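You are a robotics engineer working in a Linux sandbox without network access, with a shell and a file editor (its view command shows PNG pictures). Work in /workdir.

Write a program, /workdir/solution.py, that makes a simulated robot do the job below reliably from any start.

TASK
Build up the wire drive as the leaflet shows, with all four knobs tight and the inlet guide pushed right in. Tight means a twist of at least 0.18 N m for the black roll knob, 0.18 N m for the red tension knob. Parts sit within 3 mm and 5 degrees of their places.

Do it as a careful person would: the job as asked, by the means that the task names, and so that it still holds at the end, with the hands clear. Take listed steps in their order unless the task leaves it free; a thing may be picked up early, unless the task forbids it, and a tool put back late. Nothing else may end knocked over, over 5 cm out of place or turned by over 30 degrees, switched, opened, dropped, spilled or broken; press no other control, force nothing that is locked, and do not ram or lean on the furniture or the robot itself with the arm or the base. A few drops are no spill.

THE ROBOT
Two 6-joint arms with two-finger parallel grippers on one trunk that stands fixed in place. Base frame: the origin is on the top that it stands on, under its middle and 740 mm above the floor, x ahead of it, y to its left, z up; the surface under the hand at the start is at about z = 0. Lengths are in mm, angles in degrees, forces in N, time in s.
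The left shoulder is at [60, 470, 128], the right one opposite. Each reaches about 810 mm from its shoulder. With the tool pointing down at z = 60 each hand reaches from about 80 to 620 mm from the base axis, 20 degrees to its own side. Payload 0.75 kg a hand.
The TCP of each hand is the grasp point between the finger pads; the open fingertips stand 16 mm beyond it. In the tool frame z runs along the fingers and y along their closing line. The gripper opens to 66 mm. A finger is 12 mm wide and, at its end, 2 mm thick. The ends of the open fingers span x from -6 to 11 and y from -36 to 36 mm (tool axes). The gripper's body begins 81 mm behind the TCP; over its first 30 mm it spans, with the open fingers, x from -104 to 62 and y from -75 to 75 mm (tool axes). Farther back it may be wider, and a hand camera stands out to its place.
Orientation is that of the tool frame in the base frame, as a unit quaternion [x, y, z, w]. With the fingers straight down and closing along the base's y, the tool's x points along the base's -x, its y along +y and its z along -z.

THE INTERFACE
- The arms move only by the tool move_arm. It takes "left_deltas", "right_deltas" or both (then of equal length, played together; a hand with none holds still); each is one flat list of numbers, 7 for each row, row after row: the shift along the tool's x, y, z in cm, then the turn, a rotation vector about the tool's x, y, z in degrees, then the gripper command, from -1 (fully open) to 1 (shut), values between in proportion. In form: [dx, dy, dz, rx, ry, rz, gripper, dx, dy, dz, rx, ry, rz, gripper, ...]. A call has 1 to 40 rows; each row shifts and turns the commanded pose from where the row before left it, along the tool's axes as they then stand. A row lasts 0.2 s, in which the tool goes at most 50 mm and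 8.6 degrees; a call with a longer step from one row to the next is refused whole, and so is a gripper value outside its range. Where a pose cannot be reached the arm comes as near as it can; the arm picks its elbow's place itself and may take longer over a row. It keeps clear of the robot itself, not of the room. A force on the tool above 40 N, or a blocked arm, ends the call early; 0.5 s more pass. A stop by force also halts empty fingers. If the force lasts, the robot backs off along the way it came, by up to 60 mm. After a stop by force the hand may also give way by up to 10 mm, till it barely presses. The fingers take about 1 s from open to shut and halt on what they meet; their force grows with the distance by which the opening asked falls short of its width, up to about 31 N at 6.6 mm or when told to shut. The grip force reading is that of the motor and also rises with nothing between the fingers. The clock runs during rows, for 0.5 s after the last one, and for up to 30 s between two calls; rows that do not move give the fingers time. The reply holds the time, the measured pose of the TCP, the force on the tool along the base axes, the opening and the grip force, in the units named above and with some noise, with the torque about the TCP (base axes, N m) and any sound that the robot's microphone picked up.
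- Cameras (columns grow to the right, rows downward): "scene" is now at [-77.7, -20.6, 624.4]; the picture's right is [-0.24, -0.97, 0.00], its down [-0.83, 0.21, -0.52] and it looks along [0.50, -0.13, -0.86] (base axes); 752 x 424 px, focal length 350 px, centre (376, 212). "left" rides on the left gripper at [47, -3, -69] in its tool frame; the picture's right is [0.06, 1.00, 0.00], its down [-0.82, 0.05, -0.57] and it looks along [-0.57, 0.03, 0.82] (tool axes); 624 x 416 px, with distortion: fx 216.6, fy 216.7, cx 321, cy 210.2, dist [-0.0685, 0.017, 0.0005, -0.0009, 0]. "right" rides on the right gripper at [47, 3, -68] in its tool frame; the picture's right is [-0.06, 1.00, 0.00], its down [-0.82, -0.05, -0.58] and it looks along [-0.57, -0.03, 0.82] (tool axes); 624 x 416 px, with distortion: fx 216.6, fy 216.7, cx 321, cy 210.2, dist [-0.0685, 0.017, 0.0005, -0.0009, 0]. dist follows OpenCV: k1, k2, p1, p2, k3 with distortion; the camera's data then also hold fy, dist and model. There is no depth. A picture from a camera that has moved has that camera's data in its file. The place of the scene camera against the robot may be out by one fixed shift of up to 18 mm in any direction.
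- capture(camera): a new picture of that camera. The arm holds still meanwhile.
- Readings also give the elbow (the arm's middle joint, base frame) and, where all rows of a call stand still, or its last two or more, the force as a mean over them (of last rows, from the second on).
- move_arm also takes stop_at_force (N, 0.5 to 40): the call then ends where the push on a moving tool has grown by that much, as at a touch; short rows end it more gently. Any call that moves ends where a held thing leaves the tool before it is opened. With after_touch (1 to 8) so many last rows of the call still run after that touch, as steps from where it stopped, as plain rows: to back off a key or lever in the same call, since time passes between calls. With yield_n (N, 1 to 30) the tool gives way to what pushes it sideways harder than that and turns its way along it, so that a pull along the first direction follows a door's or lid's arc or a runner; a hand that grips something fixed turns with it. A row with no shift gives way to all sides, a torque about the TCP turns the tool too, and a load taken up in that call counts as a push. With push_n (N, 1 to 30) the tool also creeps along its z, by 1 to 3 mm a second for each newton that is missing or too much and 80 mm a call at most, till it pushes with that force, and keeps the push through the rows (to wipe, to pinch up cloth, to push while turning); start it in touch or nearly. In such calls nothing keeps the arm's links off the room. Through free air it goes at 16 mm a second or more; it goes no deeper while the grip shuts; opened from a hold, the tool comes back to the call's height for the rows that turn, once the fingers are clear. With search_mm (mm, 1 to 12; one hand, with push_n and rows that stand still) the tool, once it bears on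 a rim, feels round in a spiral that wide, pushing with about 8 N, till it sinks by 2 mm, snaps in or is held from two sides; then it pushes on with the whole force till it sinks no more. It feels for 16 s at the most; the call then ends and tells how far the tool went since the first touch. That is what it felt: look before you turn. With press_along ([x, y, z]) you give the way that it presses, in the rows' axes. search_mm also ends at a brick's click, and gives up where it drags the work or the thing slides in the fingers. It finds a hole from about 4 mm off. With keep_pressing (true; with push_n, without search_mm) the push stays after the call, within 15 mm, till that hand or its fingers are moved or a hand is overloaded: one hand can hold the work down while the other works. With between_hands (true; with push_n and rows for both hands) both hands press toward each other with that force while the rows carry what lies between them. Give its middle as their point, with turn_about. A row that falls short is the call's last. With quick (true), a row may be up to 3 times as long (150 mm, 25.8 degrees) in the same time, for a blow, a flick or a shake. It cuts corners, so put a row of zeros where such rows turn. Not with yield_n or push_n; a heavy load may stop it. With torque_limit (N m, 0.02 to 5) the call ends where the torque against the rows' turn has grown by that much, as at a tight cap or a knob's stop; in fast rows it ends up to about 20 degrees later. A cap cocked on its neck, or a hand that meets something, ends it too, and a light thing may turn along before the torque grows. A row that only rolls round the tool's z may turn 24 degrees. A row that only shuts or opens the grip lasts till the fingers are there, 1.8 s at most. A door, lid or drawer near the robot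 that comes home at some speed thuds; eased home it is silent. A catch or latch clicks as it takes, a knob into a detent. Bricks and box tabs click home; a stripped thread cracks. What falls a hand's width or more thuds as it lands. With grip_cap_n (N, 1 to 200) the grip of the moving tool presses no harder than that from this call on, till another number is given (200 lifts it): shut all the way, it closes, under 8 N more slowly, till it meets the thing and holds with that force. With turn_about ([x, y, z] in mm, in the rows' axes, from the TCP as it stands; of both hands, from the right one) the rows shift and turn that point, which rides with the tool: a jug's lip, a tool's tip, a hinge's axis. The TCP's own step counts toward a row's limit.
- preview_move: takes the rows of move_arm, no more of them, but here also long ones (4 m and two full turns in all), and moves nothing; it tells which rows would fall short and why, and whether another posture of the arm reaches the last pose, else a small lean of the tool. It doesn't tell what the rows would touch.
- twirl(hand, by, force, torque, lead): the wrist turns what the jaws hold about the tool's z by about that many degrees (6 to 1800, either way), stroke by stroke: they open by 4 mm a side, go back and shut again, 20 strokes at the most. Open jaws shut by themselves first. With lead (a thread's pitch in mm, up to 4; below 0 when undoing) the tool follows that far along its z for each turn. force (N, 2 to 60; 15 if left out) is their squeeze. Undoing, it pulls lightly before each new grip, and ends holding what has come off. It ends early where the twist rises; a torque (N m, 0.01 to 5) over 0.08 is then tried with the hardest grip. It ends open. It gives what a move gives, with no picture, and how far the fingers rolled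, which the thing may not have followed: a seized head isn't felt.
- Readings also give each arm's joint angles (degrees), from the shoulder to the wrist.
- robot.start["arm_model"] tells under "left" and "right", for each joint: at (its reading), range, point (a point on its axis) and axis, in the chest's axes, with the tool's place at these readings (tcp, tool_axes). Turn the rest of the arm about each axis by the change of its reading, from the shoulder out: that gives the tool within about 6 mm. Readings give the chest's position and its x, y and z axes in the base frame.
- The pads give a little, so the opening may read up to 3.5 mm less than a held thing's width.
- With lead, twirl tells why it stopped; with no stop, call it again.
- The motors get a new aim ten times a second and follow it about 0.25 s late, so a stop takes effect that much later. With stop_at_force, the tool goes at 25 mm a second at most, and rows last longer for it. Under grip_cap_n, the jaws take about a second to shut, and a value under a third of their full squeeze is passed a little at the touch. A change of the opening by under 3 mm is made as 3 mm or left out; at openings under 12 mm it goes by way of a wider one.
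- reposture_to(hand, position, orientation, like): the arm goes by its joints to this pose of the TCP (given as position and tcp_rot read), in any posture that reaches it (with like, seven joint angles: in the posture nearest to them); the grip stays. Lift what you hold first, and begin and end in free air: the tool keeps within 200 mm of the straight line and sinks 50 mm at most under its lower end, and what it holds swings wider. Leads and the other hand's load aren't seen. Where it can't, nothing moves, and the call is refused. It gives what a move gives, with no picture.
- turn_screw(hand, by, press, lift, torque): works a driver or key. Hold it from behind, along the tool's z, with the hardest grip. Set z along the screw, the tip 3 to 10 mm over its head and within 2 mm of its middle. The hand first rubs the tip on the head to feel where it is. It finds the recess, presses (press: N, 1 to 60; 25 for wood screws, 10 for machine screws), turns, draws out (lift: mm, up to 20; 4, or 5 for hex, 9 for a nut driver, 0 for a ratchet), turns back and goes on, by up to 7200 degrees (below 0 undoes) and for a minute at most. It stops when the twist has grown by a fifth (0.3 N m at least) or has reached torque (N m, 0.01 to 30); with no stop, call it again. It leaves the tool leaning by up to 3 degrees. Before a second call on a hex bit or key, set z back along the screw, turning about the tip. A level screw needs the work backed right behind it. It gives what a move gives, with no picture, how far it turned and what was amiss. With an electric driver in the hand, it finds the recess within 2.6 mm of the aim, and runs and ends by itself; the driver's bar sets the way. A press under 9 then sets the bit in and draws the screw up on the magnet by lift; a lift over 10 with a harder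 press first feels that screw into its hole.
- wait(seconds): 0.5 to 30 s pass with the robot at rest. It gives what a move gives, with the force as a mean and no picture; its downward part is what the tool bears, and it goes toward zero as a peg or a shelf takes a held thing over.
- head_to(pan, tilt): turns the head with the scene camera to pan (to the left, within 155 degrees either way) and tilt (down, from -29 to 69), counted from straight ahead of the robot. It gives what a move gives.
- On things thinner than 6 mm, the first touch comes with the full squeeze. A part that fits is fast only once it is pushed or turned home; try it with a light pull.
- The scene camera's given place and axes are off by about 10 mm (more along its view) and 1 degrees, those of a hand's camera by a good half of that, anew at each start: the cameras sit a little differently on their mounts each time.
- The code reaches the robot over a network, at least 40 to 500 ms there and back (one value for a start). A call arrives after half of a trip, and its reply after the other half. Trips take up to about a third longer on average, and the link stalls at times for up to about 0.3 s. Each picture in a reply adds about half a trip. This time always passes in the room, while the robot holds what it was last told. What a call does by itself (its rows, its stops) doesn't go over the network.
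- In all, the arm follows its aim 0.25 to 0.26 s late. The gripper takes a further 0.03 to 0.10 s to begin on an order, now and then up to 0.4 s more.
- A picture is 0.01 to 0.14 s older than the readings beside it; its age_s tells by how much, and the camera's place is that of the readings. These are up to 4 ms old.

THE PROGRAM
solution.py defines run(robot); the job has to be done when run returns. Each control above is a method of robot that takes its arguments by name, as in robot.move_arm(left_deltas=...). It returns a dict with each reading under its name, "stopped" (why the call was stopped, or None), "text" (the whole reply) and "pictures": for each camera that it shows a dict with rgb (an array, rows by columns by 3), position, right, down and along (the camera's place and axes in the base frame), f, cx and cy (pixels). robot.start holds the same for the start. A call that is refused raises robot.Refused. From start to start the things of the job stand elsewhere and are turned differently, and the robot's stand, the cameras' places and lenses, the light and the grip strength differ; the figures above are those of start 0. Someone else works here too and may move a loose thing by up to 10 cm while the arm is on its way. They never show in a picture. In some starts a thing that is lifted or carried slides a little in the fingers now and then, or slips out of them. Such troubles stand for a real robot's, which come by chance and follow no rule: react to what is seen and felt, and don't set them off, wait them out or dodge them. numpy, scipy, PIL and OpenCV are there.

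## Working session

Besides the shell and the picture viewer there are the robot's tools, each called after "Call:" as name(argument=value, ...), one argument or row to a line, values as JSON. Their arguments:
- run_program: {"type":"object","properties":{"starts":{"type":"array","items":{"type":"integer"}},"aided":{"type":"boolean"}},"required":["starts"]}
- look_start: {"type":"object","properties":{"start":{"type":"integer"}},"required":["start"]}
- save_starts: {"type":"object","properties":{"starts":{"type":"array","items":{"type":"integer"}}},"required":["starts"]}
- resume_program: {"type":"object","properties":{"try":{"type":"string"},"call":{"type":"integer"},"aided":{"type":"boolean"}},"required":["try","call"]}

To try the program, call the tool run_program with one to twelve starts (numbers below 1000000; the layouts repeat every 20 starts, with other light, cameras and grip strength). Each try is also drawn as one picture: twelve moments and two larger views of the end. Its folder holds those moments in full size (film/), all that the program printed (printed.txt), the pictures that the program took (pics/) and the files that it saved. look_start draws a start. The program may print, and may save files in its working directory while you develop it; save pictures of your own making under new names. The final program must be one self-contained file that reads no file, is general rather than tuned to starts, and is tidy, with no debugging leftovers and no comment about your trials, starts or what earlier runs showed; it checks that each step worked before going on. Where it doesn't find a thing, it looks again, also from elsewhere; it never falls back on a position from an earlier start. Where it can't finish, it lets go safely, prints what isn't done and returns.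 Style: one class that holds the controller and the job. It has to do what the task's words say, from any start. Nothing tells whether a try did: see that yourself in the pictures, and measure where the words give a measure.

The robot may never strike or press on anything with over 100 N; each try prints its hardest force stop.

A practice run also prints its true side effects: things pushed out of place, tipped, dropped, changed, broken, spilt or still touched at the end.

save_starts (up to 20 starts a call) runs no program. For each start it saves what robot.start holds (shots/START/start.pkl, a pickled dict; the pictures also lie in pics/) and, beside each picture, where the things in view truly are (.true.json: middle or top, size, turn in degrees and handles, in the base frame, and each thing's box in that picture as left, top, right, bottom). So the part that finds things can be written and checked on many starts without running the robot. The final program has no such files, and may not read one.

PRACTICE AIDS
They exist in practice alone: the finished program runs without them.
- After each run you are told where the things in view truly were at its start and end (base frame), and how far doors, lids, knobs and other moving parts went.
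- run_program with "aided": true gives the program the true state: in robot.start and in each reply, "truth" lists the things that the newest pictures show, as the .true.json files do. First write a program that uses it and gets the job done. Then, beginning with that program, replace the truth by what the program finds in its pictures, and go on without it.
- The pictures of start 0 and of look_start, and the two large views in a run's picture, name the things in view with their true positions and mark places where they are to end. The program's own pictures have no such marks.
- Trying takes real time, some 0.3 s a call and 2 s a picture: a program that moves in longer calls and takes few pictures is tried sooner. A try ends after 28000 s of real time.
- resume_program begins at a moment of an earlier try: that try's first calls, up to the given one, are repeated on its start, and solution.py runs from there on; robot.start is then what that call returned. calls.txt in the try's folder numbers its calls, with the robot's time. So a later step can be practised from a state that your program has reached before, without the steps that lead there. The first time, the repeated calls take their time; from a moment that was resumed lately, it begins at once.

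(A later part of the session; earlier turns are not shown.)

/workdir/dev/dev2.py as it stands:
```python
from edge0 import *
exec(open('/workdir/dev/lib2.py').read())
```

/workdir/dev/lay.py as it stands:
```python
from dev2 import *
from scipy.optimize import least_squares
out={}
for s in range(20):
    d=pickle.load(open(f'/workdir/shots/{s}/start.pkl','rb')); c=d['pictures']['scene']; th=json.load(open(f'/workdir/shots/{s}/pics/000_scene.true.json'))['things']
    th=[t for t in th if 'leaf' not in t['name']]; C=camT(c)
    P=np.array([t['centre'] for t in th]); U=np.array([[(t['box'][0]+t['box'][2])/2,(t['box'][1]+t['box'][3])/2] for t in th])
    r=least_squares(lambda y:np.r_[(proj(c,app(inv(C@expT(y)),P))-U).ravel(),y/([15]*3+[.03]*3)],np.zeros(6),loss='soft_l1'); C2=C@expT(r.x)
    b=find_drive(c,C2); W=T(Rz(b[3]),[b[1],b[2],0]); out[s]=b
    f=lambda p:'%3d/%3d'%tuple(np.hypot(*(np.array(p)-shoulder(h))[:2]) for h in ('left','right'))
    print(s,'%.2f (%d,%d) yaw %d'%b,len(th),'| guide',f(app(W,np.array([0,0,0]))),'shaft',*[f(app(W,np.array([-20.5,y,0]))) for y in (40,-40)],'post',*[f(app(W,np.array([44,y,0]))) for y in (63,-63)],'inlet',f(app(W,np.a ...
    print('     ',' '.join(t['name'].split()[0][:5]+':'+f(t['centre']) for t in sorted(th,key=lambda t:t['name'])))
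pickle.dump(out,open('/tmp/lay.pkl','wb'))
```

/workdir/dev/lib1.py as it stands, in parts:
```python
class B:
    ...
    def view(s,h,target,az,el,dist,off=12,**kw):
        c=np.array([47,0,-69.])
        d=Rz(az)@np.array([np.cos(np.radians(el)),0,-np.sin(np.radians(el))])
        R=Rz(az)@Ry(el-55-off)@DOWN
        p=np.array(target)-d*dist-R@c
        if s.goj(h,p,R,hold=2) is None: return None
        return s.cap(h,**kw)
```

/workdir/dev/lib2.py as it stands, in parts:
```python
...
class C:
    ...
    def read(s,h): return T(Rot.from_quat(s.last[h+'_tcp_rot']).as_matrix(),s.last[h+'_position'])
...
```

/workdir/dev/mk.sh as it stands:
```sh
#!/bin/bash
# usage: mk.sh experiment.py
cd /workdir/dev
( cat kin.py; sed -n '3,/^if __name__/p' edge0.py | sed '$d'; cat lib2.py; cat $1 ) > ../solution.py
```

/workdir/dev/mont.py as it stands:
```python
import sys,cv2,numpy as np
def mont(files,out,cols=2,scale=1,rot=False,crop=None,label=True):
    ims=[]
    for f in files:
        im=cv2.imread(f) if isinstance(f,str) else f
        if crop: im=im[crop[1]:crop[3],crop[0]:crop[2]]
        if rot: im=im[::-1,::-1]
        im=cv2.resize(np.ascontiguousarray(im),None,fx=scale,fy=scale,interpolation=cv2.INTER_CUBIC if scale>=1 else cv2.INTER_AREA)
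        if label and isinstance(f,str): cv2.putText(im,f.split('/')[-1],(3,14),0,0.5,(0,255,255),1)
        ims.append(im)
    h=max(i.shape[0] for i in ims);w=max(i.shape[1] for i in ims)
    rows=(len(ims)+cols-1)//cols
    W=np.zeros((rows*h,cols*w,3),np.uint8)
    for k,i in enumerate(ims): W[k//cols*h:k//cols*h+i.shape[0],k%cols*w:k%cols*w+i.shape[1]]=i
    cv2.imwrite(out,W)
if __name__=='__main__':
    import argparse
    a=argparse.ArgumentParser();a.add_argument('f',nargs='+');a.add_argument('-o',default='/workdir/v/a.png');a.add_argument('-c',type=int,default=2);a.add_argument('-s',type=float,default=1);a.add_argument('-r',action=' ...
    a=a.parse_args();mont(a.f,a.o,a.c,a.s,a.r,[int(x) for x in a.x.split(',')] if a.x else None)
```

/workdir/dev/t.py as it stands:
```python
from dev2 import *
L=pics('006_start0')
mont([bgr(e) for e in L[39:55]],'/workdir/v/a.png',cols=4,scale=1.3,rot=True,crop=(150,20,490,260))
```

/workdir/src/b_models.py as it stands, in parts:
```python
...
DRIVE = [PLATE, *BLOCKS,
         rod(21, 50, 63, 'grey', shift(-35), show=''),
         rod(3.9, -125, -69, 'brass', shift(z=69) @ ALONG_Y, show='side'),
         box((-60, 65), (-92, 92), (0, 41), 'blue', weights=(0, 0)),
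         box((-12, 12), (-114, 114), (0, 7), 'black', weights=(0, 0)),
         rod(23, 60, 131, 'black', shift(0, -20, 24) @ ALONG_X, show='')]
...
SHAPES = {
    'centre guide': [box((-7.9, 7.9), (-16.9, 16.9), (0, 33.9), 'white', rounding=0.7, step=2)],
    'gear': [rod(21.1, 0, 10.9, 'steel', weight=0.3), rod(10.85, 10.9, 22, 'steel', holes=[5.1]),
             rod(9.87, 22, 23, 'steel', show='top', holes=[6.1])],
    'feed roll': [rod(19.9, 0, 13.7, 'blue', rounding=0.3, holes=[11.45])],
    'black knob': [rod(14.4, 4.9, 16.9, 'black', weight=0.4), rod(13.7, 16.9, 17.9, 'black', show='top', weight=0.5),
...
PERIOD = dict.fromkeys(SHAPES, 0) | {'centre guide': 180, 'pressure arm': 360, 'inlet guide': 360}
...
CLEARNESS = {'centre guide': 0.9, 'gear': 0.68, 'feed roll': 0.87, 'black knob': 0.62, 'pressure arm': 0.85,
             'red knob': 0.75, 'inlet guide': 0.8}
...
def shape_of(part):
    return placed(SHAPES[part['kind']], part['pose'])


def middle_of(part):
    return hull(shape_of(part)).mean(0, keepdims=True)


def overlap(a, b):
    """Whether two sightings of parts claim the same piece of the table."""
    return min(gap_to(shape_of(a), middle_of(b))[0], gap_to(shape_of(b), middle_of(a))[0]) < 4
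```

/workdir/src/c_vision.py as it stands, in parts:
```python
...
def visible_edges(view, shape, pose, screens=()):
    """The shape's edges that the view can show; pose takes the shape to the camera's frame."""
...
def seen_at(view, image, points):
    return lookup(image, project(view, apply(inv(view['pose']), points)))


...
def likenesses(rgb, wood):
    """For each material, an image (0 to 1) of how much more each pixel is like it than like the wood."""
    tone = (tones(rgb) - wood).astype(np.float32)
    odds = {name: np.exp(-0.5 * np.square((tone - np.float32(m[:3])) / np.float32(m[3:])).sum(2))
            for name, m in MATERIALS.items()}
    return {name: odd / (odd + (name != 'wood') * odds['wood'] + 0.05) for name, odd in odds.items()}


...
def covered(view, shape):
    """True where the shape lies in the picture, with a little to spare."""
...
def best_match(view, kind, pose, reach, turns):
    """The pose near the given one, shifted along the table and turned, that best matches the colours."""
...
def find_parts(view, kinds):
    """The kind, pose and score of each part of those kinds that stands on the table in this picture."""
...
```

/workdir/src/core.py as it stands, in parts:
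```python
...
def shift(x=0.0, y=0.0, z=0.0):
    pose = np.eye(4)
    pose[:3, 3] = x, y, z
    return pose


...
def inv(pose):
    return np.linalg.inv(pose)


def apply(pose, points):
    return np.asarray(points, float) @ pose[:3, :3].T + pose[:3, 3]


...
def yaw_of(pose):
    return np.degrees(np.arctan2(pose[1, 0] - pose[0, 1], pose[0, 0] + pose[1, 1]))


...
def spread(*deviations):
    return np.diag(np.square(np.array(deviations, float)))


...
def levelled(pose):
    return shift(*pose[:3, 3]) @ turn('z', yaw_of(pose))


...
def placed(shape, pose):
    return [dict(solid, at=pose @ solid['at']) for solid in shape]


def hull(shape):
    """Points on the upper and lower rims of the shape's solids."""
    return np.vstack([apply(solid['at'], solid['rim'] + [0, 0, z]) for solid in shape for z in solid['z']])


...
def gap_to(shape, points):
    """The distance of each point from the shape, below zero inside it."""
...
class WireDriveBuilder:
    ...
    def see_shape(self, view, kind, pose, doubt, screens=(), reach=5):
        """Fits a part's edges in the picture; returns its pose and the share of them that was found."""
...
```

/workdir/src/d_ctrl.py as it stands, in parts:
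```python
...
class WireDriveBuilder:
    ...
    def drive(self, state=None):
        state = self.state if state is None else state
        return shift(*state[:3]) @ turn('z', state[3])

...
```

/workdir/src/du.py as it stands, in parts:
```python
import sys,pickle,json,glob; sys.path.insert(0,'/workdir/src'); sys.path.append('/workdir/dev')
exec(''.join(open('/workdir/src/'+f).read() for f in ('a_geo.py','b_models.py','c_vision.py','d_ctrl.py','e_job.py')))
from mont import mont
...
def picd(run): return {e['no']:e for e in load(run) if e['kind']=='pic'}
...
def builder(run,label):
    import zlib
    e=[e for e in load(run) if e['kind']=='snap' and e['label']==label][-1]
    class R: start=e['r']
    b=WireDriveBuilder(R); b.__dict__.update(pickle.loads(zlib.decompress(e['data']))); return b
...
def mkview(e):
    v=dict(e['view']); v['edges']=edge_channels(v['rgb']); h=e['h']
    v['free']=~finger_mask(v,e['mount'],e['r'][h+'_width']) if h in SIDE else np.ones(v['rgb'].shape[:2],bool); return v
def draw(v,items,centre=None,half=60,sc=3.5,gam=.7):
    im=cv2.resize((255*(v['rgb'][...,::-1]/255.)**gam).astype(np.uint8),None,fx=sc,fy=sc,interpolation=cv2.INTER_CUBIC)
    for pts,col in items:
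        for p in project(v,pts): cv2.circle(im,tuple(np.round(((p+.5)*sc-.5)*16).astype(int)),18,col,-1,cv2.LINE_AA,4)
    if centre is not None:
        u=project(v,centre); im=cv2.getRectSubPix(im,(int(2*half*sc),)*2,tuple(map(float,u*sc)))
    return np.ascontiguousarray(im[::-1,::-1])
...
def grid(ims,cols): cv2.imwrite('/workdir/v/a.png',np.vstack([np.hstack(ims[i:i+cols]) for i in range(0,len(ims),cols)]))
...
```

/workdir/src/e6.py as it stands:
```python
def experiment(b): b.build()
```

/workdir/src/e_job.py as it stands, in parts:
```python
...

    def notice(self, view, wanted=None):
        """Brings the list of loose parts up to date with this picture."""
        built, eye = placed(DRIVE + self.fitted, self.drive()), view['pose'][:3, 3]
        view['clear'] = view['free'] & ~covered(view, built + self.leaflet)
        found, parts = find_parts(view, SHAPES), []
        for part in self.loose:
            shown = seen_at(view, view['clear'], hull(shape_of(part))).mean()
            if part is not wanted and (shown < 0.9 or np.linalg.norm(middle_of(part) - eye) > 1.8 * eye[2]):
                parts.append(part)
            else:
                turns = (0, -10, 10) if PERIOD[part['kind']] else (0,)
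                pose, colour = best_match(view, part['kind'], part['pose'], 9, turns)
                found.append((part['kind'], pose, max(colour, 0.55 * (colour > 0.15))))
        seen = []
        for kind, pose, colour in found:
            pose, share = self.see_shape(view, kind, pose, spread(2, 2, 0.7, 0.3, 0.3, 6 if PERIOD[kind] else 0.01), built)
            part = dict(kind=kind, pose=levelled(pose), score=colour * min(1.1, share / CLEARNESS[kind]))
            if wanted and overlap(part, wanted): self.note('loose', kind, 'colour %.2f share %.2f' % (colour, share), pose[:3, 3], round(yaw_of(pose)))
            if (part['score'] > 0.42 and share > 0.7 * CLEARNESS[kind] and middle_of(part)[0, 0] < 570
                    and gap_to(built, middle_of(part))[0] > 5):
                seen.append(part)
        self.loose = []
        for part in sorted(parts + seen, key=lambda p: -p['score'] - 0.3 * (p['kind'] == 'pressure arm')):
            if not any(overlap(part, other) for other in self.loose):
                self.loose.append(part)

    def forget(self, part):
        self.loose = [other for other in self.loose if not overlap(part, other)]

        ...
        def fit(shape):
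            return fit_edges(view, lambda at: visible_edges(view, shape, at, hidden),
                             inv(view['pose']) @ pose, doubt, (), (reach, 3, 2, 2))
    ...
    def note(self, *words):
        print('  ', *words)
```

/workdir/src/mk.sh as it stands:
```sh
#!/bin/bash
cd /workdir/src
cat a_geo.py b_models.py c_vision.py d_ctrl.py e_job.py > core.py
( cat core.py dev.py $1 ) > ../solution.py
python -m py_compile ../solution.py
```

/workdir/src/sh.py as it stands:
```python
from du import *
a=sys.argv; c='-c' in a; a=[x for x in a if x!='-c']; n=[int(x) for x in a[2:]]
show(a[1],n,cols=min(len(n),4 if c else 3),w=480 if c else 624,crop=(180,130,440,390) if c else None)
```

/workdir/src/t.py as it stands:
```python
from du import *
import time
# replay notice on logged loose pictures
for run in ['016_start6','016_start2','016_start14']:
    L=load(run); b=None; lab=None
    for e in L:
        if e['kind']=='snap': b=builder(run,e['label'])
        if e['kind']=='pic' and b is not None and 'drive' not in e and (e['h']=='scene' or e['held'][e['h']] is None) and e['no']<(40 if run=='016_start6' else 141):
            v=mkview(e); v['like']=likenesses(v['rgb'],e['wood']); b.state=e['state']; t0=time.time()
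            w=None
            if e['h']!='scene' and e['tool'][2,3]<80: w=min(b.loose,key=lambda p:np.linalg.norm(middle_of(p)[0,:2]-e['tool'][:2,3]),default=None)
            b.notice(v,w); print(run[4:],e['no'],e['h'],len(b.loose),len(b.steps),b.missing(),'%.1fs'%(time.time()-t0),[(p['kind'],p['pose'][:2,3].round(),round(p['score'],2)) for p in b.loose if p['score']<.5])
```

```bash
cd /workdir/src; python sh.py 016_start2 31 40; python t.py 2>&1 | cut -c1-330
```

```text
   loose gear colour 0.64 share 0.78 [ 19.12 114.73  -0.49] 0
   loose gear colour 0.64 share 0.78 [ 19.12 114.73  -0.49] 0
start6 20 left 12 12 set() 0.6s [('feed roll', array([330.,  63.]), 0.48)]
   loose gear colour 0.00 share 0.00 [216. 148.   0.] 0
start6 23 left 12 12 set() 0.3s [('feed roll', array([330.,  63.]), 0.48)]
start6 24 scene 12 12 set() 2.7s [('feed roll', array([330.,  63.]), 0.48)]
start6 25 scene 12 12 set() 2.6s [('feed roll', array([330.,  63.]), 0.48)]
start6 26 left 12 12 set() 0.7s []
start6 27 left 12 12 set() 0.6s []
start6 28 left 12 12 set() 1.5s []
start6 29 left 12 12 set() 1.1s []
start6 30 right 12 12 set() 1.2s []
start6 31 right 12 12 set() 0.7s []
start6 32 right 11 12 {'gear'} 1.2s []
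start6 33 right 11 12 {'gear'} 1.4s []
   loose red knob colour 0.77 share 0.77 [  73.13 -138.95   -0.1 ] 0
   loose red knob colour 0.77 share 0.75 [  73.02 -139.     -0.18] 0
start6 34 right 11 12 {'gear'} 0.4s []
   loose red knob colour 0.81 share 0.69 [  72.26 -140.37    0.05] 0
   loose red knob colour 0.80 share 0.69 [  72.28 -140.37   -0.01] 0
start6 35 right 11 12 {'gear'} 0.3s []
   loose gear colour 0.55 share 0.24 [227.26 164.95  -0.85] 0
start6 36 left 11 12 {'gear'} 0.3s []
   loose red knob colour 0.55 share 0.84 [  73.59 -140.     -0.09] 0
start6 37 right 11 12 {'gear'} 0.5s []
start6 38 scene 12 12 set() 2.6s []
start6 39 scene 12 12 set() 2.6s []
   loose centre guide colour 0.86 share 0.99 [208.62 -23.46  -0.01] 19
   loose gear colour 0.61 share 0.21 [215.74 -22.25   0.06] 0
   loose centre guide colour 0.85 share 0.99 [208.63 -23.46  -0.04] 18
start2 24 right 12 12 set() 0.8s []
   loose gear colour 0.03 share 0.00 [319.  204.5   0. ] 0
start2 30 left 11 11 set() 0.3s []
   loose gear colour 0.72 share 0.34 [444.08  24.4   -0.22] 0
   loose gear colour 0.72 share 0.34 [444.08  24.4   -0.22] 0
start2 31 left 10 11 {'gear'} 0.3s []
   loose gear colour 0.77 share 0.66 [308.38 290.68  -0.2 ] 0
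   loose gear colour 0.77 share 0.66 [308.37 290.67  -0.19] 0
start2 37 left 10 10 set() 0.3s []
   loose inlet guide colour 0.49 share 0.63 [211.29  81.73   0.09] 32
   loose inlet guide colour 0.55 share 0.52 [210.87  83.38   0.05] 31
start2 40 left 10 10 {'inlet guide'} 0.4s []
   loose gear colour 0.77 share 0.61 [276.44  80.17   0.06] 0
   loose gear colour 0.77 share 0.62 [276.46  80.21  -0.06] 0
start2 41 right 11 10 set() 0.4s []
   loose feed roll colour 0.57 share 0.82 [150.73 -30.9    0.11] 0
   loose feed roll colour 0.57 share 0.82 [150.73 -30.9    0.11] 0
start2 48 right 9 9 set() 0.3s []
   loose feed roll colour 0.78 share 0.86 [428.32 133.82  -1.33] 0
   loose feed roll colour 0.78 share 0.86 [428.32 133.82  -1.33] 0
start2 54 left 8 8 set() 0.2s []
   loose inlet guide colour 0.71 share 0.83 [206.11  86.1    0.08] 34
   loose inlet guide colour 0.70 share 0.83 [206.11  86.1    0.08] 34
start2 57 left 9 8 set() 0.5s []
   loose feed roll colour 0.82 share 0.81 [196.97   0.03  -0.33] 0
   loose feed roll colour 0.84 share 0.83 [197.04   0.02  -0.6 ] 0
start2 58 right 9 8 set() 0.3s []
   loose black knob colour 0.78 share 0.56 [ 295.46 -361.02    0.17] 0
   loose black knob colour 0.78 share 0.56 [ 295.46 -361.02    0.17] 0
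start2 64 right 7 7 set() 0.6s []
   loose black knob colour 0.76 share 0.54 [ 341.08 -294.78    0.01] 0
   loose black knob colour 0.76 share 0.56 [ 341.06 -294.78    0.03] 0
start2 78 right 6 6 set() 0.7s []
   loose gear colour 0.41 share 0.13 [ 448.49 -322.3     0.04] 0
   loose black knob colour 0.62 share 0.15 [ 433.53 -349.4     0.08] 0
   loose pressure arm colour 0.74 share 0.92 [ 432.77 -320.45   -2.15] 87
   loose pressure arm colour 0.74 share 0.92 [ 432.77 -320.45   -2.15] 87
start2 90 right 5 5 set() 0.5s []
   loose gear colour 0.40 share 0.17 [ 238.01 -130.44   -0.1 ] 0
   loose black knob colour 0.49 share 0.19 [ 213.25 -152.46    0.17] 0
   loose pressure arm colour 0.75 share 0.95 [ 236.6  -147.57   -0.19] 6
   loose pressure arm colour 0.74 share 0.95 [ 236.6  -147.57   -0.19] 6
start2 96 right 4 4 set() 0.5s []
   loose inlet guide colour 0.63 share 0.86 [205.21  85.02   0.22] 34
   loose inlet guide colour 0.64 share 0.86 [205.23  85.03   0.23] 34
start2 99 right 5 4 set() 0.6s []
   loose centre guide colour 0.40 share 0.10 [222.18  -1.02  -0.05] 59
   loose gear colour 0.45 share 0.09 [219.96  -1.86   0.02] 0
   loose black knob colour 0.53 share 0.06 [189.97 -21.29   0.01] 0
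   loose pressure arm colour 0.71 share 0.95 [218.69 -20.68   0.01] 0
   loose pressure arm colour 0.72 share 0.95 [218.69 -20.68   0.01] 0
start2 100 right 5 4 set() 0.7s []
   loose red knob colour 0.78 share 0.66 [ 170.98 -288.77    0.17] 0
   loose red knob colour 0.78 share 0.67 [ 171.01 -288.8     0.14] 0
start2 106 right 3 3 set() 0.5s []
   loose red knob colour 0.55 share 0.65 [ 334.55 -229.69    0.13] 0
   loose red knob colour 0.55 share 0.65 [ 334.55 -229.69    0.13] 0
start2 119 right 2 2 set() 0.2s [('red knob', array([ 335., -230.]), 0.48)]
   loose red knob colour 0.55 share 0.12 [ 337.91 -223.98    0.1 ] 0
start2 123 right 1 2 {'red knob'} 0.2s []
   loose inlet guide colour 0.00 share 0.00 [195.86  76.57   0.  ] 33
start2 125 right 0 2 {'inlet guide', 'red knob'} 0.2s []
start2 132 scene 1 2 {'red knob'} 0.8s []
start2 133 left 1 2 {'red knob'} 0.5s []
start2 134 left 1 2 {'red knob'} 0.4s []
start2 135 left 1 2 {'red knob'} 0.4s []
start2 136 left 1 2 {'red knob'} 0.4s []
start2 137 right 1 2 {'red knob'} 0.5s []
start2 138 right 1 2 {'red knob'} 0.4s []
start2 139 right 1 2 {'red knob'} 0.5s []
   loose inlet guide colour 0.00 share 0.00 [196.57  75.07  -0.36] 30
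start2 140 right 0 2 {'inlet guide', 'red knob'} 0.2s []
   loose centre guide colour 0.87 share 1.00 [97.34 94.59 -0.06] 4
   loose gear colour 0.57 share 0.16 [102.48  96.31   0.07] 0
   loose centre guide colour 0.87 share 1.00 [97.34 94.59 -0.05] 4
start14 24 left 12 12 set() 0.8s []
   loose gear colour 0.73 share 0.69 [371.47 147.91  -0.07] 0
   loose gear colour 0.73 share 0.69 [371.47 147.91  -0.07] 0
start14 30 left 14 11 set() 0.6s [('centre guide', array([ 10., 206.]), 0.5), ('gear', array([28., 10.]), 0.47)]
   loose gear colour 0.74 share 0.72 [503.6  308.3   -1.39] 0
   loose gear colour 0.73 share 0.72 [503.61 308.31  -1.42] 0
start14 36 left 15 10 set() 0.3s [('centre guide', array([ 10., 206.]), 0.5), ('centre guide', array([266., 232.]), 0.47), ('gear', array([28., 10.]), 0.47)]
   loose feed roll colour 0.77 share 0.81 [368.17 235.48  -2.02] 0
   loose feed roll colour 0.77 share 0.81 [368.17 235.48  -2.02] 0
start14 43 left 14 9 set() 0.3s [('centre guide', array([ 10., 206.]), 0.5), ('centre guide', array([266., 232.]), 0.47), ('gear', array([28., 10.]), 0.47)]
   loose feed roll colour 0.70 share 0.66 [469.42  54.64  -1.94] 0
   loose feed roll colour 0.70 share 0.66 [469.42  54.64  -1.94] 0
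start14 49 left 13 8 set() 0.2s [('centre guide', array([ 10., 206.]), 0.5), ('centre guide', array([266., 232.]), 0.47), ('gear', array([28., 10.]), 0.47)]
   loose black knob colour 0.82 share 0.57 [ 296.94 -191.95    0.09] 0
   loose black knob colour 0.82 share 0.57 [ 296.94 -191.95    0.09] 0
start14 55 right 12 7 set() 0.5s [('centre guide', array([ 10., 206.]), 0.5), ('centre guide', array([266., 232.]), 0.47), ('gear', array([28., 10.]), 0.47)]
   loose black knob colour 0.78 share 0.45 [ 390.8  -146.88    0.22] 0
   loose black knob colour 0.78 share 0.47 [ 390.8 -146.9    0.2] 0
start14 67 right 11 6 set() 0.3s [('centre guide', array([ 10., 206.]), 0.5), ('centre guide', array([266., 232.]), 0.47), ('gear', array([28., 10.]), 0.47)]
   loose centre guide colour 0.43 share 0.22 [ 415.19 -402.78   -0.03] 164
   loose gear colour 0.43 share 0.21 [ 419.11 -387.77    0.01] 0
   loose pressure arm colour 0.63 share 0.90 [ 411.07 -409.46   -0.45] -33
   loose pressure arm colour 0.63 share 0.90 [ 411.07 -409.46   -0.45] -33
start14 91 right 10 5 set() 0.5s [('centre guide', array([ 10., 206.]), 0.5), ('centre guide', array([266., 232.]), 0.47), ('gear', array([28., 10.]), 0.47)]
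   loose centre guide colour 0.41 share 0.14 [  43.6  -204.29   -0.01] 65
   loose black knob colour 0.56 share 0.17 [  60.98 -173.22    0.12] 0
   loose pressure arm colour 0.76 share 0.90 [  62.6  -204.7    -0.39] -88
   loose pressure arm colour 0.75 share 0.90 [  62.6  -204.7    -0.39] -88
start14 97 right 9 4 set() 0.8s [('centre guide', array([ 10., 206.]), 0.5), ('centre guide', array([266., 232.]), 0.47), ('gear', array([28., 10.]), 0.47)]
   loose red knob colour 0.81 share 0.77 [ 231.6  -162.28   -0.3 ] 0
   loose red knob colour 0.82 share 0.78 [ 231.66 -162.43   -0.44] 0
start14 100 right 10 4 set() 0.5s [('centre guide', array([ 10., 206.]), 0.5), ('centre guide', array([266., 232.]), 0.47), ('gear', array([28., 10.]), 0.47)]
   loose black knob colour 0.58 share 0.10 [189.44 -31.54   0.09] 0
   loose pressure arm colour 0.69 share 0.90 [166.93 -53.57  -0.62] -135
   loose pressure arm colour 0.69 share 0.90 [166.95 -53.56  -0.69] -135
start14 101 right 10 4 set() 0.6s [('centre guide', array([ 10., 206.]), 0.5), ('centre guide', array([266., 232.]), 0.47), ('gear', array([28., 10.]), 0.47)]
   loose red knob colour 0.79 share 0.57 [ 167.24 -213.23    0.05] 0
   loose red knob colour 0.79 share 0.57 [ 167.23 -213.2     0.02] 0
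start14 107 right 9 3 set() 0.3s [('centre guide', array([ 10., 206.]), 0.5), ('black knob', array([  94., -374.]), 0.49), ('centre guide', array([266., 232.]), 0.47), ('gear', array([28., 10.]), 0.47)]
start14 108 scene 3 3 set() 1.4s []
   loose red knob colour 0.78 share 0.65 [ 162.16 -151.69   -0.11] 0
   loose red knob colour 0.78 share 0.67 [ 162.16 -151.68   -0.07] 0
start14 109 right 3 3 set() 0.3s []
   loose red knob colour 0.00 share 0.00 [ 153.16 -160.68   -0.07] 0
start14 112 right 3 3 set() 0.3s []
   loose red knob colour 0.64 share 0.73 [220.01   2.66   0.  ] 0
   loose red knob colour 0.64 share 0.71 [219.9    2.64  -0.23] 0
start14 113 left 3 3 set() 0.8s []
   loose red knob colour 0.79 share 0.59 [ 232.13 -163.07    0.02] 0
   loose red knob colour 0.80 share 0.59 [ 232.13 -163.07    0.02] 0
start14 126 right 4 2 set() 0.2s [('centre guide', array([146.,  38.]), 0.46)]
   loose inlet guide colour 0.83 share 0.81 [303.35 254.49  -0.4 ] -8
   loose inlet guide colour 0.83 share 0.81 [303.35 254.49  -0.4 ] -8
start14 139 left 3 1 set() 0.9s [('centre guide', array([146.,  38.]), 0.46)]
```

View /workdir/v/a.png

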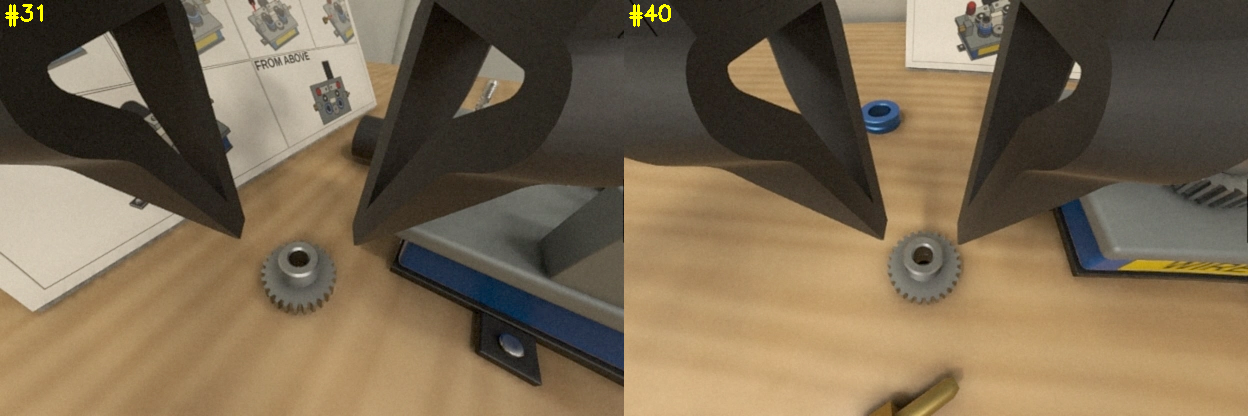

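```bash
cd /workdir/src; cat > t3.py <<'EOF'
from du import *
run='016_start2'; e=picd(run)[31]; b=builder(run,1)
v=mkview(e); v['like']=likenesses(v['rgb'],e['wood']); b.state=e['state']
built=placed(DRIVE+b.fitted,b.drive()); v['clear']=v['free']&~covered(v,built+b.leaflet)
f=find_parts(v,['gear']); print([(k,p[:3,3],s) for k,p,s in f]); k,p0,_=f[0]
ims=[]
for dz,sz in ((0,.7),(0,2),(-3,2),(3,2),(-6,2),(0,4)):
    eye=v['pose'][:3,3]; c=p0[:3,3]+[0,0,10]; mv=(c-eye)/(c-eye)[2]*dz
    p,s=b.see_shape(v,'gear',shift(*mv)@p0,spread(2,2,sz,.3,.3,.01),built); print(dz,sz,p[:3,3],s)
    M=inv(v['pose'])@p; ims.append(draw(v,[(apply(M,visible_edges(v,SHAPES['gear'],M)[:,:3]),(0,255,0))],M[:3,3]+0,60,3.5))
grid(ims,3)
print(e['tool'], v['pose'])
EOF
python t3.py; grep -n "gear" ../runs/016_start2/printed.txt | head -20 | cut -c1-200
```

```text
[('gear', array([444.5,  23.5,   0. ]), 0.7239666010284699)]
0 0.7 [444.08  24.4   -0.22] 0.34442344045368617
0 2 [444.24  23.91  -1.73] 0.4223062381852552
-3 2 [444.74  22.77  -3.77] 0.5017013232514177
3 2 [442.53  25.03   0.86] 0.554882664647994
-6 2 [445.86  21.    -6.44] 0.5113293051359518
0 4 [444.3   23.5   -2.57] 0.5209829867674859
[[ -0.49   0.87   0.11 441.01]
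 [  0.85   0.5   -0.18  28.1 ]
 [ -0.21  -0.    -0.98  64.62]
 [  0.     0.     0.     1.  ]] [[  0.83   0.38   0.41 405.08]
 [  0.56  -0.56  -0.61  77.01]
 [  0.     0.73  -0.68 119.18]
 [  0.     0.     0.     1.  ]]
9:  #23 survey set() [('pressur', 232.0, -150.0, 0.82), ('pressur', 434.0, -326.0, 0.81), ('centre ', 204.0, -24.0, 0.88), ('inlet g', 201.0, 85.0, 0.84), ('gear', 322.0, 210.0, 0.76), ('gear', 443.0,
23:  #29 == STEP gear [-20.5  40.   52. ] t=186
24:  #29 plan left gear cost 0.8 fit tilt 12 [321.9  210.5   30.39] [317.13 -60.33  80.99]
25:  #30 loose gear score 0.02 share 0.00 [318.  204.5   0. ] 0
26:  #30 plan left gear cost 0.8 fit tilt 12 [442.95  28.59  30.39] [317.13 -60.33  80.99]
27:  #31 loose gear score 0.72 share 0.72 [442.84  24.69  -0.22] 0
29:  #32 held gear share 0.87 [-0.09 -0.2  -0.06 -0.04 -0.1  -0.01] w 21.1
30:  #33 held gear share 0.80 [ 0.04  0.03 -0.08 -0.11  0.04  0.06] w 21.1
31:  #34 held gear share 0.80 [-0.01 -0.03  0.04 -0.14 -0.02  0.07] w 21.1
34:  #35 held gear share 0.65 [ 0.93  0.02 -1.49 -0.05  2.37  0.03] w 20.8
37:  #36 == STEP gear [-20.5 -40.   52. ] t=256
38:  #36 plan left gear cost 5.4 STAGE tilt 0 [311.9 290.   29. ] [283.4  80.   29. ]
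39:  #37 loose gear score 0.77 share 0.68 [308.34 290.64  -0.18] 0
41:  #38 held gear share 0.74 [ 0.05 -0.15  0.4   0.06 -0.16 -0.09] w 21.2
42:  #39 held gear share 0.73 [-0.04 -0.08  0.05 -0.15 -0.09 -0.05] w 21.2
44:  #40 loose gear score 0.77 share 0.74 [278.41  80.76  -0.14] 0
45:  #40 plan right gear cost 0.4 fit tilt 12 [278.39  80.66  30.25] [ 317.78 -140.26   81.06]
46:  #41 loose gear score 0.78 share 0.64 [276.43  80.07   0.18] 0
48:  #42 held gear share 0.75 [ 0.71  0.08 -1.08 -0.09  0.13  0.03] w 20.8
49:  #43 held gear share 0.66 [ 0.06  0.02 -0.12 -0.04  0.07  0.02] w 20.8
```

View /workdir/v/a.png

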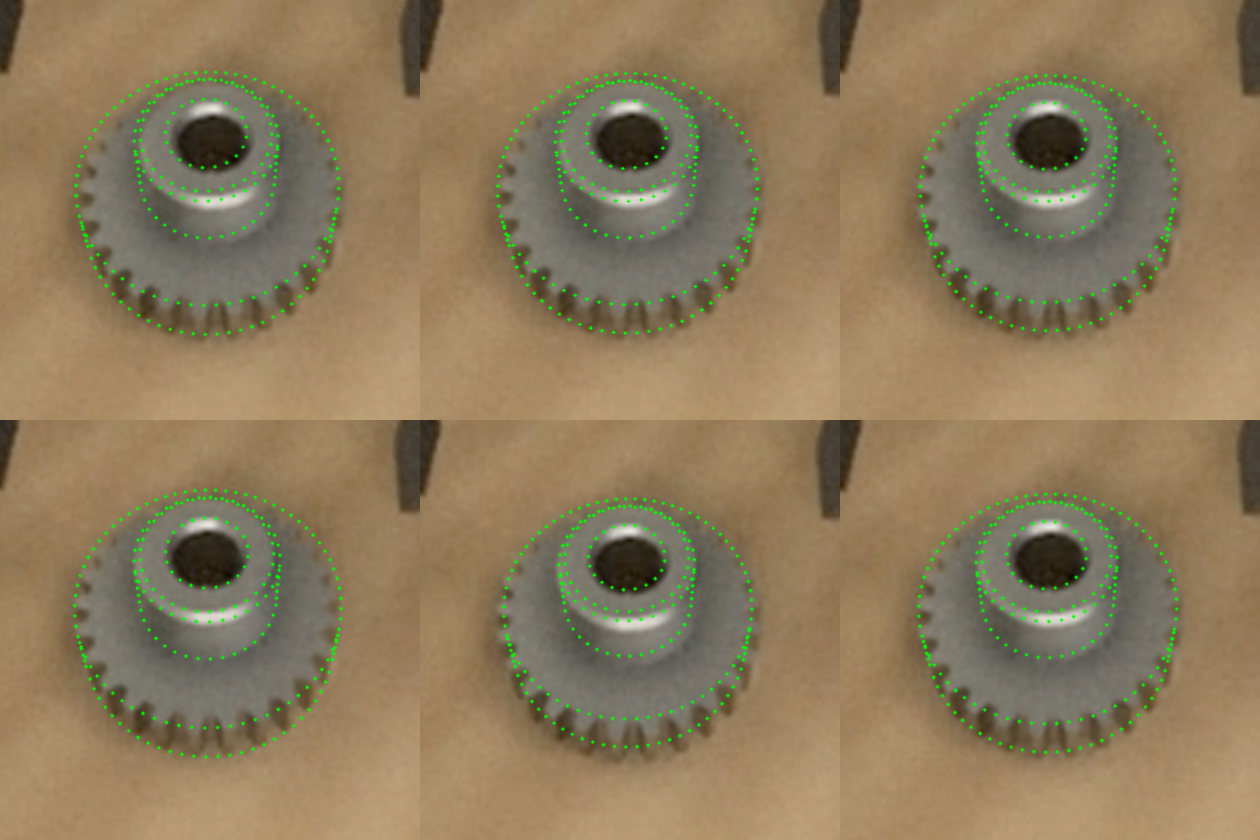

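```bash
cd /workdir/src; python - <<'EOF'
s=open('e_job.py').read()
a=s.index("    def notice(self, view, wanted=None):"); b=s.index("    def forget(self, part):")
s=s[:a]+'''    def see_standing(self, view, kind, pose, colour, screens):
        """A part on the table as its edges show it near that pose; None if they don't bear it out."""
        doubt, best = spread(2, 2, 0.7, 0.3, 0.3, 6 if PERIOD[kind] else 0.01), (pose, 0.0)
        for x, y in ((0, 0), (2, 0), (-2, 0), (0, 2), (0, -2)):
            best = max(best, self.see_shape(view, kind, shift(x, y) @ pose, doubt, screens), key=lambda fit: fit[1])
            if best[1] > 0.9 * CLEARNESS[kind] or colour < 0.5:
                break
        clearness = min(1.1, best[1] / CLEARNESS[kind])
        part = dict(kind=kind, pose=levelled(best[0]), score=colour * clearness)
        on_table = middle_of(part)[0, 0] < 570 and gap_to(screens, middle_of(part))[0] > 5
        return part if on_table and clearness > 0.7 and part['score'] > 0.42 else None

    def notice(self, view, wanted=None):
        """Brings the list of loose parts up to date with this picture; the wanted one stays only if it is seen."""
        built, eye = placed(DRIVE + self.fitted, self.drive()), view['pose'][:3, 3]
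        view['clear'] = view['free'] & ~covered(view, built + self.leaflet)
        found, kept = find_parts(view, {step['kind'] for step in self.steps}), []
        for part in self.loose:
            shown = seen_at(view, view['clear'], hull(shape_of(part))).mean()
            if part is wanted or shown > 0.9 and np.linalg.norm(middle_of(part) - eye) < 1.8 * eye[2]:
                turns = (0, -10, 10) if PERIOD[part['kind']] else (0,)
                pose, colour = best_match(view, part['kind'], part['pose'], 9, turns)
                found += [(part['kind'], pose, max(colour, 0.55))] * int(colour > 0.15)
                if part is wanted or colour < 0.25:
                    continue
            kept.append(part)
        seen = [part for part in (self.see_standing(view, *sighting, built) for sighting in found) if part]
        if wanted: self.note('loose', [(p['kind'], p['pose'][:3, 3], round(yaw_of(p['pose'])), round(p['score'], 2)) for p in seen if overlap(p, wanted)][:1])
        kept = [part for part in kept if not any(new['kind'] == part['kind'] and overlap(new, part) for new in seen)]
        self.loose = []
        for part in sorted(kept + seen, key=lambda p: -p['score'] - 0.3 * (p['kind'] == 'pressure arm')):
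            if not any(overlap(part, other) for other in self.loose):
                self.loose.append(part)

'''+s[b:]
open('e_job.py','w').write(s)
EOF
python t.py 2>&1 | cut -c1-230
```

```text
   loose [('gear', array([ 19.12, 114.73,  -0.49]), 0, 0.7)]
start6 20 left 12 12 set() 0.7s [('feed roll', array([330.,  63.]), 0.48)]
   loose []
start6 23 left 12 12 set() 0.4s [('feed roll', array([330.,  63.]), 0.48)]
start6 24 scene 12 12 set() 2.8s [('feed roll', array([330.,  63.]), 0.48)]
start6 25 scene 12 12 set() 2.7s [('feed roll', array([330.,  63.]), 0.48)]
start6 26 left 12 12 set() 0.9s []
start6 27 left 12 12 set() 0.5s []
start6 28 left 12 12 set() 1.3s [('pressure arm', array([ 226., -399.]), 0.45), ('feed roll', array([ 359., -184.]), 0.45)]
start6 29 left 12 12 set() 1.4s [('pressure arm', array([ 226., -399.]), 0.45), ('feed roll', array([ 359., -184.]), 0.45)]
start6 30 right 12 12 set() 1.6s [('pressure arm', array([ 226., -399.]), 0.45)]
start6 31 right 12 12 set() 0.7s [('pressure arm', array([ 226., -399.]), 0.45)]
start6 32 right 12 12 set() 1.8s [('pressure arm', array([ 226., -399.]), 0.45), ('red knob', array([ 148., -198.]), 0.48)]
start6 33 right 12 12 set() 1.5s [('pressure arm', array([ 226., -399.]), 0.45), ('feed roll', array([331.,  61.]), 0.5)]
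   loose [('red knob', array([  73.13, -138.95,   -0.1 ]), 0, 0.79)]
start6 34 right 12 12 set() 0.4s [('pressure arm', array([ 226., -399.]), 0.45), ('feed roll', array([331.,  61.]), 0.5)]
   loose [('red knob', array([  72.26, -140.37,    0.05]), 0, 0.74)]
start6 35 right 12 12 set() 0.3s [('pressure arm', array([ 226., -399.]), 0.45), ('feed roll', array([331.,  61.]), 0.5)]
   loose []
start6 36 left 11 12 {'gear'} 0.4s [('pressure arm', array([ 226., -399.]), 0.45), ('feed roll', array([331.,  61.]), 0.5)]
   loose [('red knob', array([  73.59, -140.  ,   -0.09]), 0, 0.61)]
start6 37 right 11 12 {'gear'} 0.6s [('pressure arm', array([ 226., -399.]), 0.45), ('feed roll', array([331.,  61.]), 0.5)]
start6 38 scene 12 12 set() 2.7s [('feed roll', array([331.,  61.]), 0.5)]
start6 39 scene 12 12 set() 3.0s [('feed roll', array([331.,  61.]), 0.5)]
   loose [('centre guide', array([208.62, -23.46,  -0.01]), 19, 0.94)]
start2 24 right 12 12 set() 0.8s []
   loose []
start2 30 left 11 11 set() 0.2s []
   loose [('gear', array([442.82,  24.67,  -0.23]), 0, 0.77)]
start2 31 left 11 11 set() 0.3s []
   loose [('gear', array([308.38, 290.68,  -0.2 ]), 0, 0.75)]
start2 37 left 10 10 set() 0.3s []
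   loose [('inlet guide', array([209.29,  83.9 ,   0.04]), 34, 0.54)]
start2 40 left 11 10 set() 0.5s []
   loose [('gear', array([276.44,  80.17,   0.06]), 0, 0.7)]
start2 41 right 11 10 set() 0.4s []
   loose [('feed roll', array([150.73, -30.9 ,   0.11]), 0, 0.54)]
start2 48 right 9 9 set() 0.3s []
   loose [('feed roll', array([428.32, 133.82,  -1.33]), 0, 0.77)]
start2 54 left 8 8 set() 0.2s []
   loose [('inlet guide', array([206.11,  86.1 ,   0.08]), 34, 0.73)]
start2 57 left 9 8 set() 0.5s []
   loose [('feed roll', array([196.97,   0.03,  -0.33]), 0, 0.77)]
start2 58 right 9 8 set() 0.5s []
   loose [('black knob', array([ 295.55, -361.04,    0.1 ]), 0, 0.7)]
start2 64 right 7 7 set() 0.5s []
   loose [('black knob', array([ 341.12, -294.57,   -0.  ]), 0, 0.68)]
start2 78 right 6 6 set() 0.8s [('red knob', array([ 334., -230.]), 0.45)]
   loose [('pressure arm', array([ 432.77, -320.45,   -2.15]), 87, 0.8)]
start2 90 right 5 5 set() 0.3s []
   loose [('pressure arm', array([ 236.6 , -147.57,   -0.19]), 6, 0.82)]
start2 96 right 4 4 set() 0.5s [('red knob', array([ 172., -287.]), 0.49)]
   loose [('inlet guide', array([205.21,  85.02,   0.22]), 34, 0.68)]
start2 99 right 5 4 set() 0.4s [('red knob', array([ 172., -287.]), 0.49)]
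   loose [('pressure arm', array([218.69, -20.68,   0.01]), 0, 0.79)]
start2 100 right 5 4 set() 0.5s [('red knob', array([ 172., -287.]), 0.49)]
   loose [('red knob', array([ 170.98, -288.77,    0.17]), 0, 0.69)]
start2 106 right 3 3 set() 0.5s []
   loose [('red knob', array([ 334.55, -229.69,    0.13]), 0, 0.48)]
start2 119 right 2 2 set() 0.4s [('red knob', array([ 335., -230.]), 0.48)]
   loose []
start2 123 right 1 2 {'red knob'} 0.4s []
   loose []
start2 125 right 0 2 {'red knob', 'inlet guide'} 0.3s []
start2 132 scene 1 2 {'red knob'} 0.3s []
start2 133 left 1 2 {'red knob'} 0.1s []
start2 134 left 1 2 {'red knob'} 0.4s []
start2 135 left 1 2 {'red knob'} 0.3s []
start2 136 left 1 2 {'red knob'} 0.1s []
start2 137 right 1 2 {'red knob'} 0.1s []
start2 138 right 1 2 {'red knob'} 0.3s []
start2 139 right 1 2 {'red knob'} 0.4s []
   loose []
start2 140 right 0 2 {'red knob', 'inlet guide'} 0.1s []
   loose [('centre guide', array([97.34, 94.59, -0.06]), 4, 0.96)]
start14 24 left 12 12 set() 1.0s [('inlet guide', array([303., 252.]), 0.47)]
   loose [('gear', array([371.47, 147.91,  -0.07]), 0, 0.74)]
start14 30 left 14 11 set() 0.6s [('centre guide', array([ 10., 206.]), 0.5), ('gear', array([28., 10.]), 0.47)]
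   loose [('gear', array([503.6 , 308.3 ,  -1.39]), 0, 0.78)]
start14 36 left 15 10 set() 0.3s [('centre guide', array([ 10., 206.]), 0.5), ('centre guide', array([266., 232.]), 0.47), ('gear', array([28., 10.]), 0.47)]
   loose [('feed roll', array([368.17, 235.48,  -2.02]), 0, 0.72)]
start14 43 left 14 9 set() 0.3s [('centre guide', array([ 10., 206.]), 0.5), ('centre guide', array([266., 232.]), 0.47), ('gear', array([28., 10.]), 0.47)]
   loose [('feed roll', array([469.42,  54.64,  -1.94]), 0, 0.53)]
start14 49 left 13 8 set() 0.4s [('centre guide', array([ 10., 206.]), 0.5), ('centre guide', array([266., 232.]), 0.47), ('gear', array([28., 10.]), 0.47)]
   loose [('black knob', array([ 296.94, -191.95,    0.09]), 0, 0.74)]
start14 55 right 12 7 set() 0.5s [('centre guide', array([ 10., 206.]), 0.5), ('centre guide', array([266., 232.]), 0.47), ('gear', array([28., 10.]), 0.47)]
   loose [('black knob', array([ 390.34, -146.95,    0.34]), 0, 0.63)]
start14 67 right 11 6 set() 0.5s [('centre guide', array([ 10., 206.]), 0.5), ('centre guide', array([266., 232.]), 0.47), ('gear', array([28., 10.]), 0.47)]
   loose [('pressure arm', array([ 411.07, -409.46,   -0.45]), -33, 0.67)]
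start14 91 right 10 5 set() 0.3s [('centre guide', array([ 10., 206.]), 0.5), ('centre guide', array([266., 232.]), 0.47), ('gear', array([28., 10.]), 0.47)]
   loose [('pressure arm', array([  62.6 , -204.7 ,   -0.39]), -88, 0.81)]
start14 97 right 9 4 set() 0.6s [('centre guide', array([ 10., 206.]), 0.5), ('centre guide', array([266., 232.]), 0.47), ('gear', array([28., 10.]), 0.47)]
   loose [('red knob', array([ 231.6 , -162.28,   -0.3 ]), 0, 0.84)]
start14 100 right 10 4 set() 0.3s [('centre guide', array([ 10., 206.]), 0.5), ('centre guide', array([266., 232.]), 0.47), ('gear', array([28., 10.]), 0.47)]
   loose [('pressure arm', array([166.93, -53.57,  -0.62]), -135, 0.73)]
start14 101 right 10 4 set() 0.5s [('centre guide', array([ 10., 206.]), 0.5), ('centre guide', array([266., 232.]), 0.47), ('gear', array([28., 10.]), 0.47)]
   loose [('red knob', array([ 167.28, -213.28,   -0.02]), 0, 0.63)]
start14 107 right 9 3 set() 0.4s [('centre guide', array([ 10., 206.]), 0.5), ('black knob', array([  94., -374.]), 0.49), ('centre guide', array([266., 232.]), 0.47), ('gear', array([28., 10.]), 0.47)]
start14 108 scene 4 3 set() 0.8s [('black knob', array([  94., -374.]), 0.49)]
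   loose [('red knob', array([ 162.14, -151.67,   -0.05]), 0, 0.7)]
start14 109 right 4 3 set() 0.5s [('black knob', array([  94., -374.]), 0.49)]
   loose []
start14 112 right 4 3 set() 0.2s [('black knob', array([  94., -374.]), 0.49)]
   loose [('red knob', array([220.01,   2.66,   0.  ]), 0, 0.63)]
start14 113 left 4 3 set() 0.3s [('black knob', array([  94., -374.]), 0.49)]
   loose [('red knob', array([ 232.29, -163.09,   -0.13]), 0, 0.65)]
start14 126 right 4 2 set() 0.4s [('centre guide', array([146.,  38.]), 0.46)]
   loose [('inlet guide', array([303.35, 254.49,  -0.4 ]), -8, 0.83)]
start14 139 left 3 1 set() 0.3s [('centre guide', array([146.,  38.]), 0.46)]
```

```bash
cd /workdir/src; ./mk.sh e6.py; timeout 550 python lay.py 2 6 2>&1 | cut -c1-250 | tail
```

```text
2 [ 340. -100.] [0.73 0.78] 12 r0 l1 r2 r1 l6>r1 r0 r0 r3 r9*>r2 r1 r2 l1/24 5s []
6 [240. -50.] [0.74 0.74] 12 l11/41>r1 l0 l10/40>l1 r1 l1 r0 r0 r2 r3 r0 r7/24>r0 l3 7s []
```

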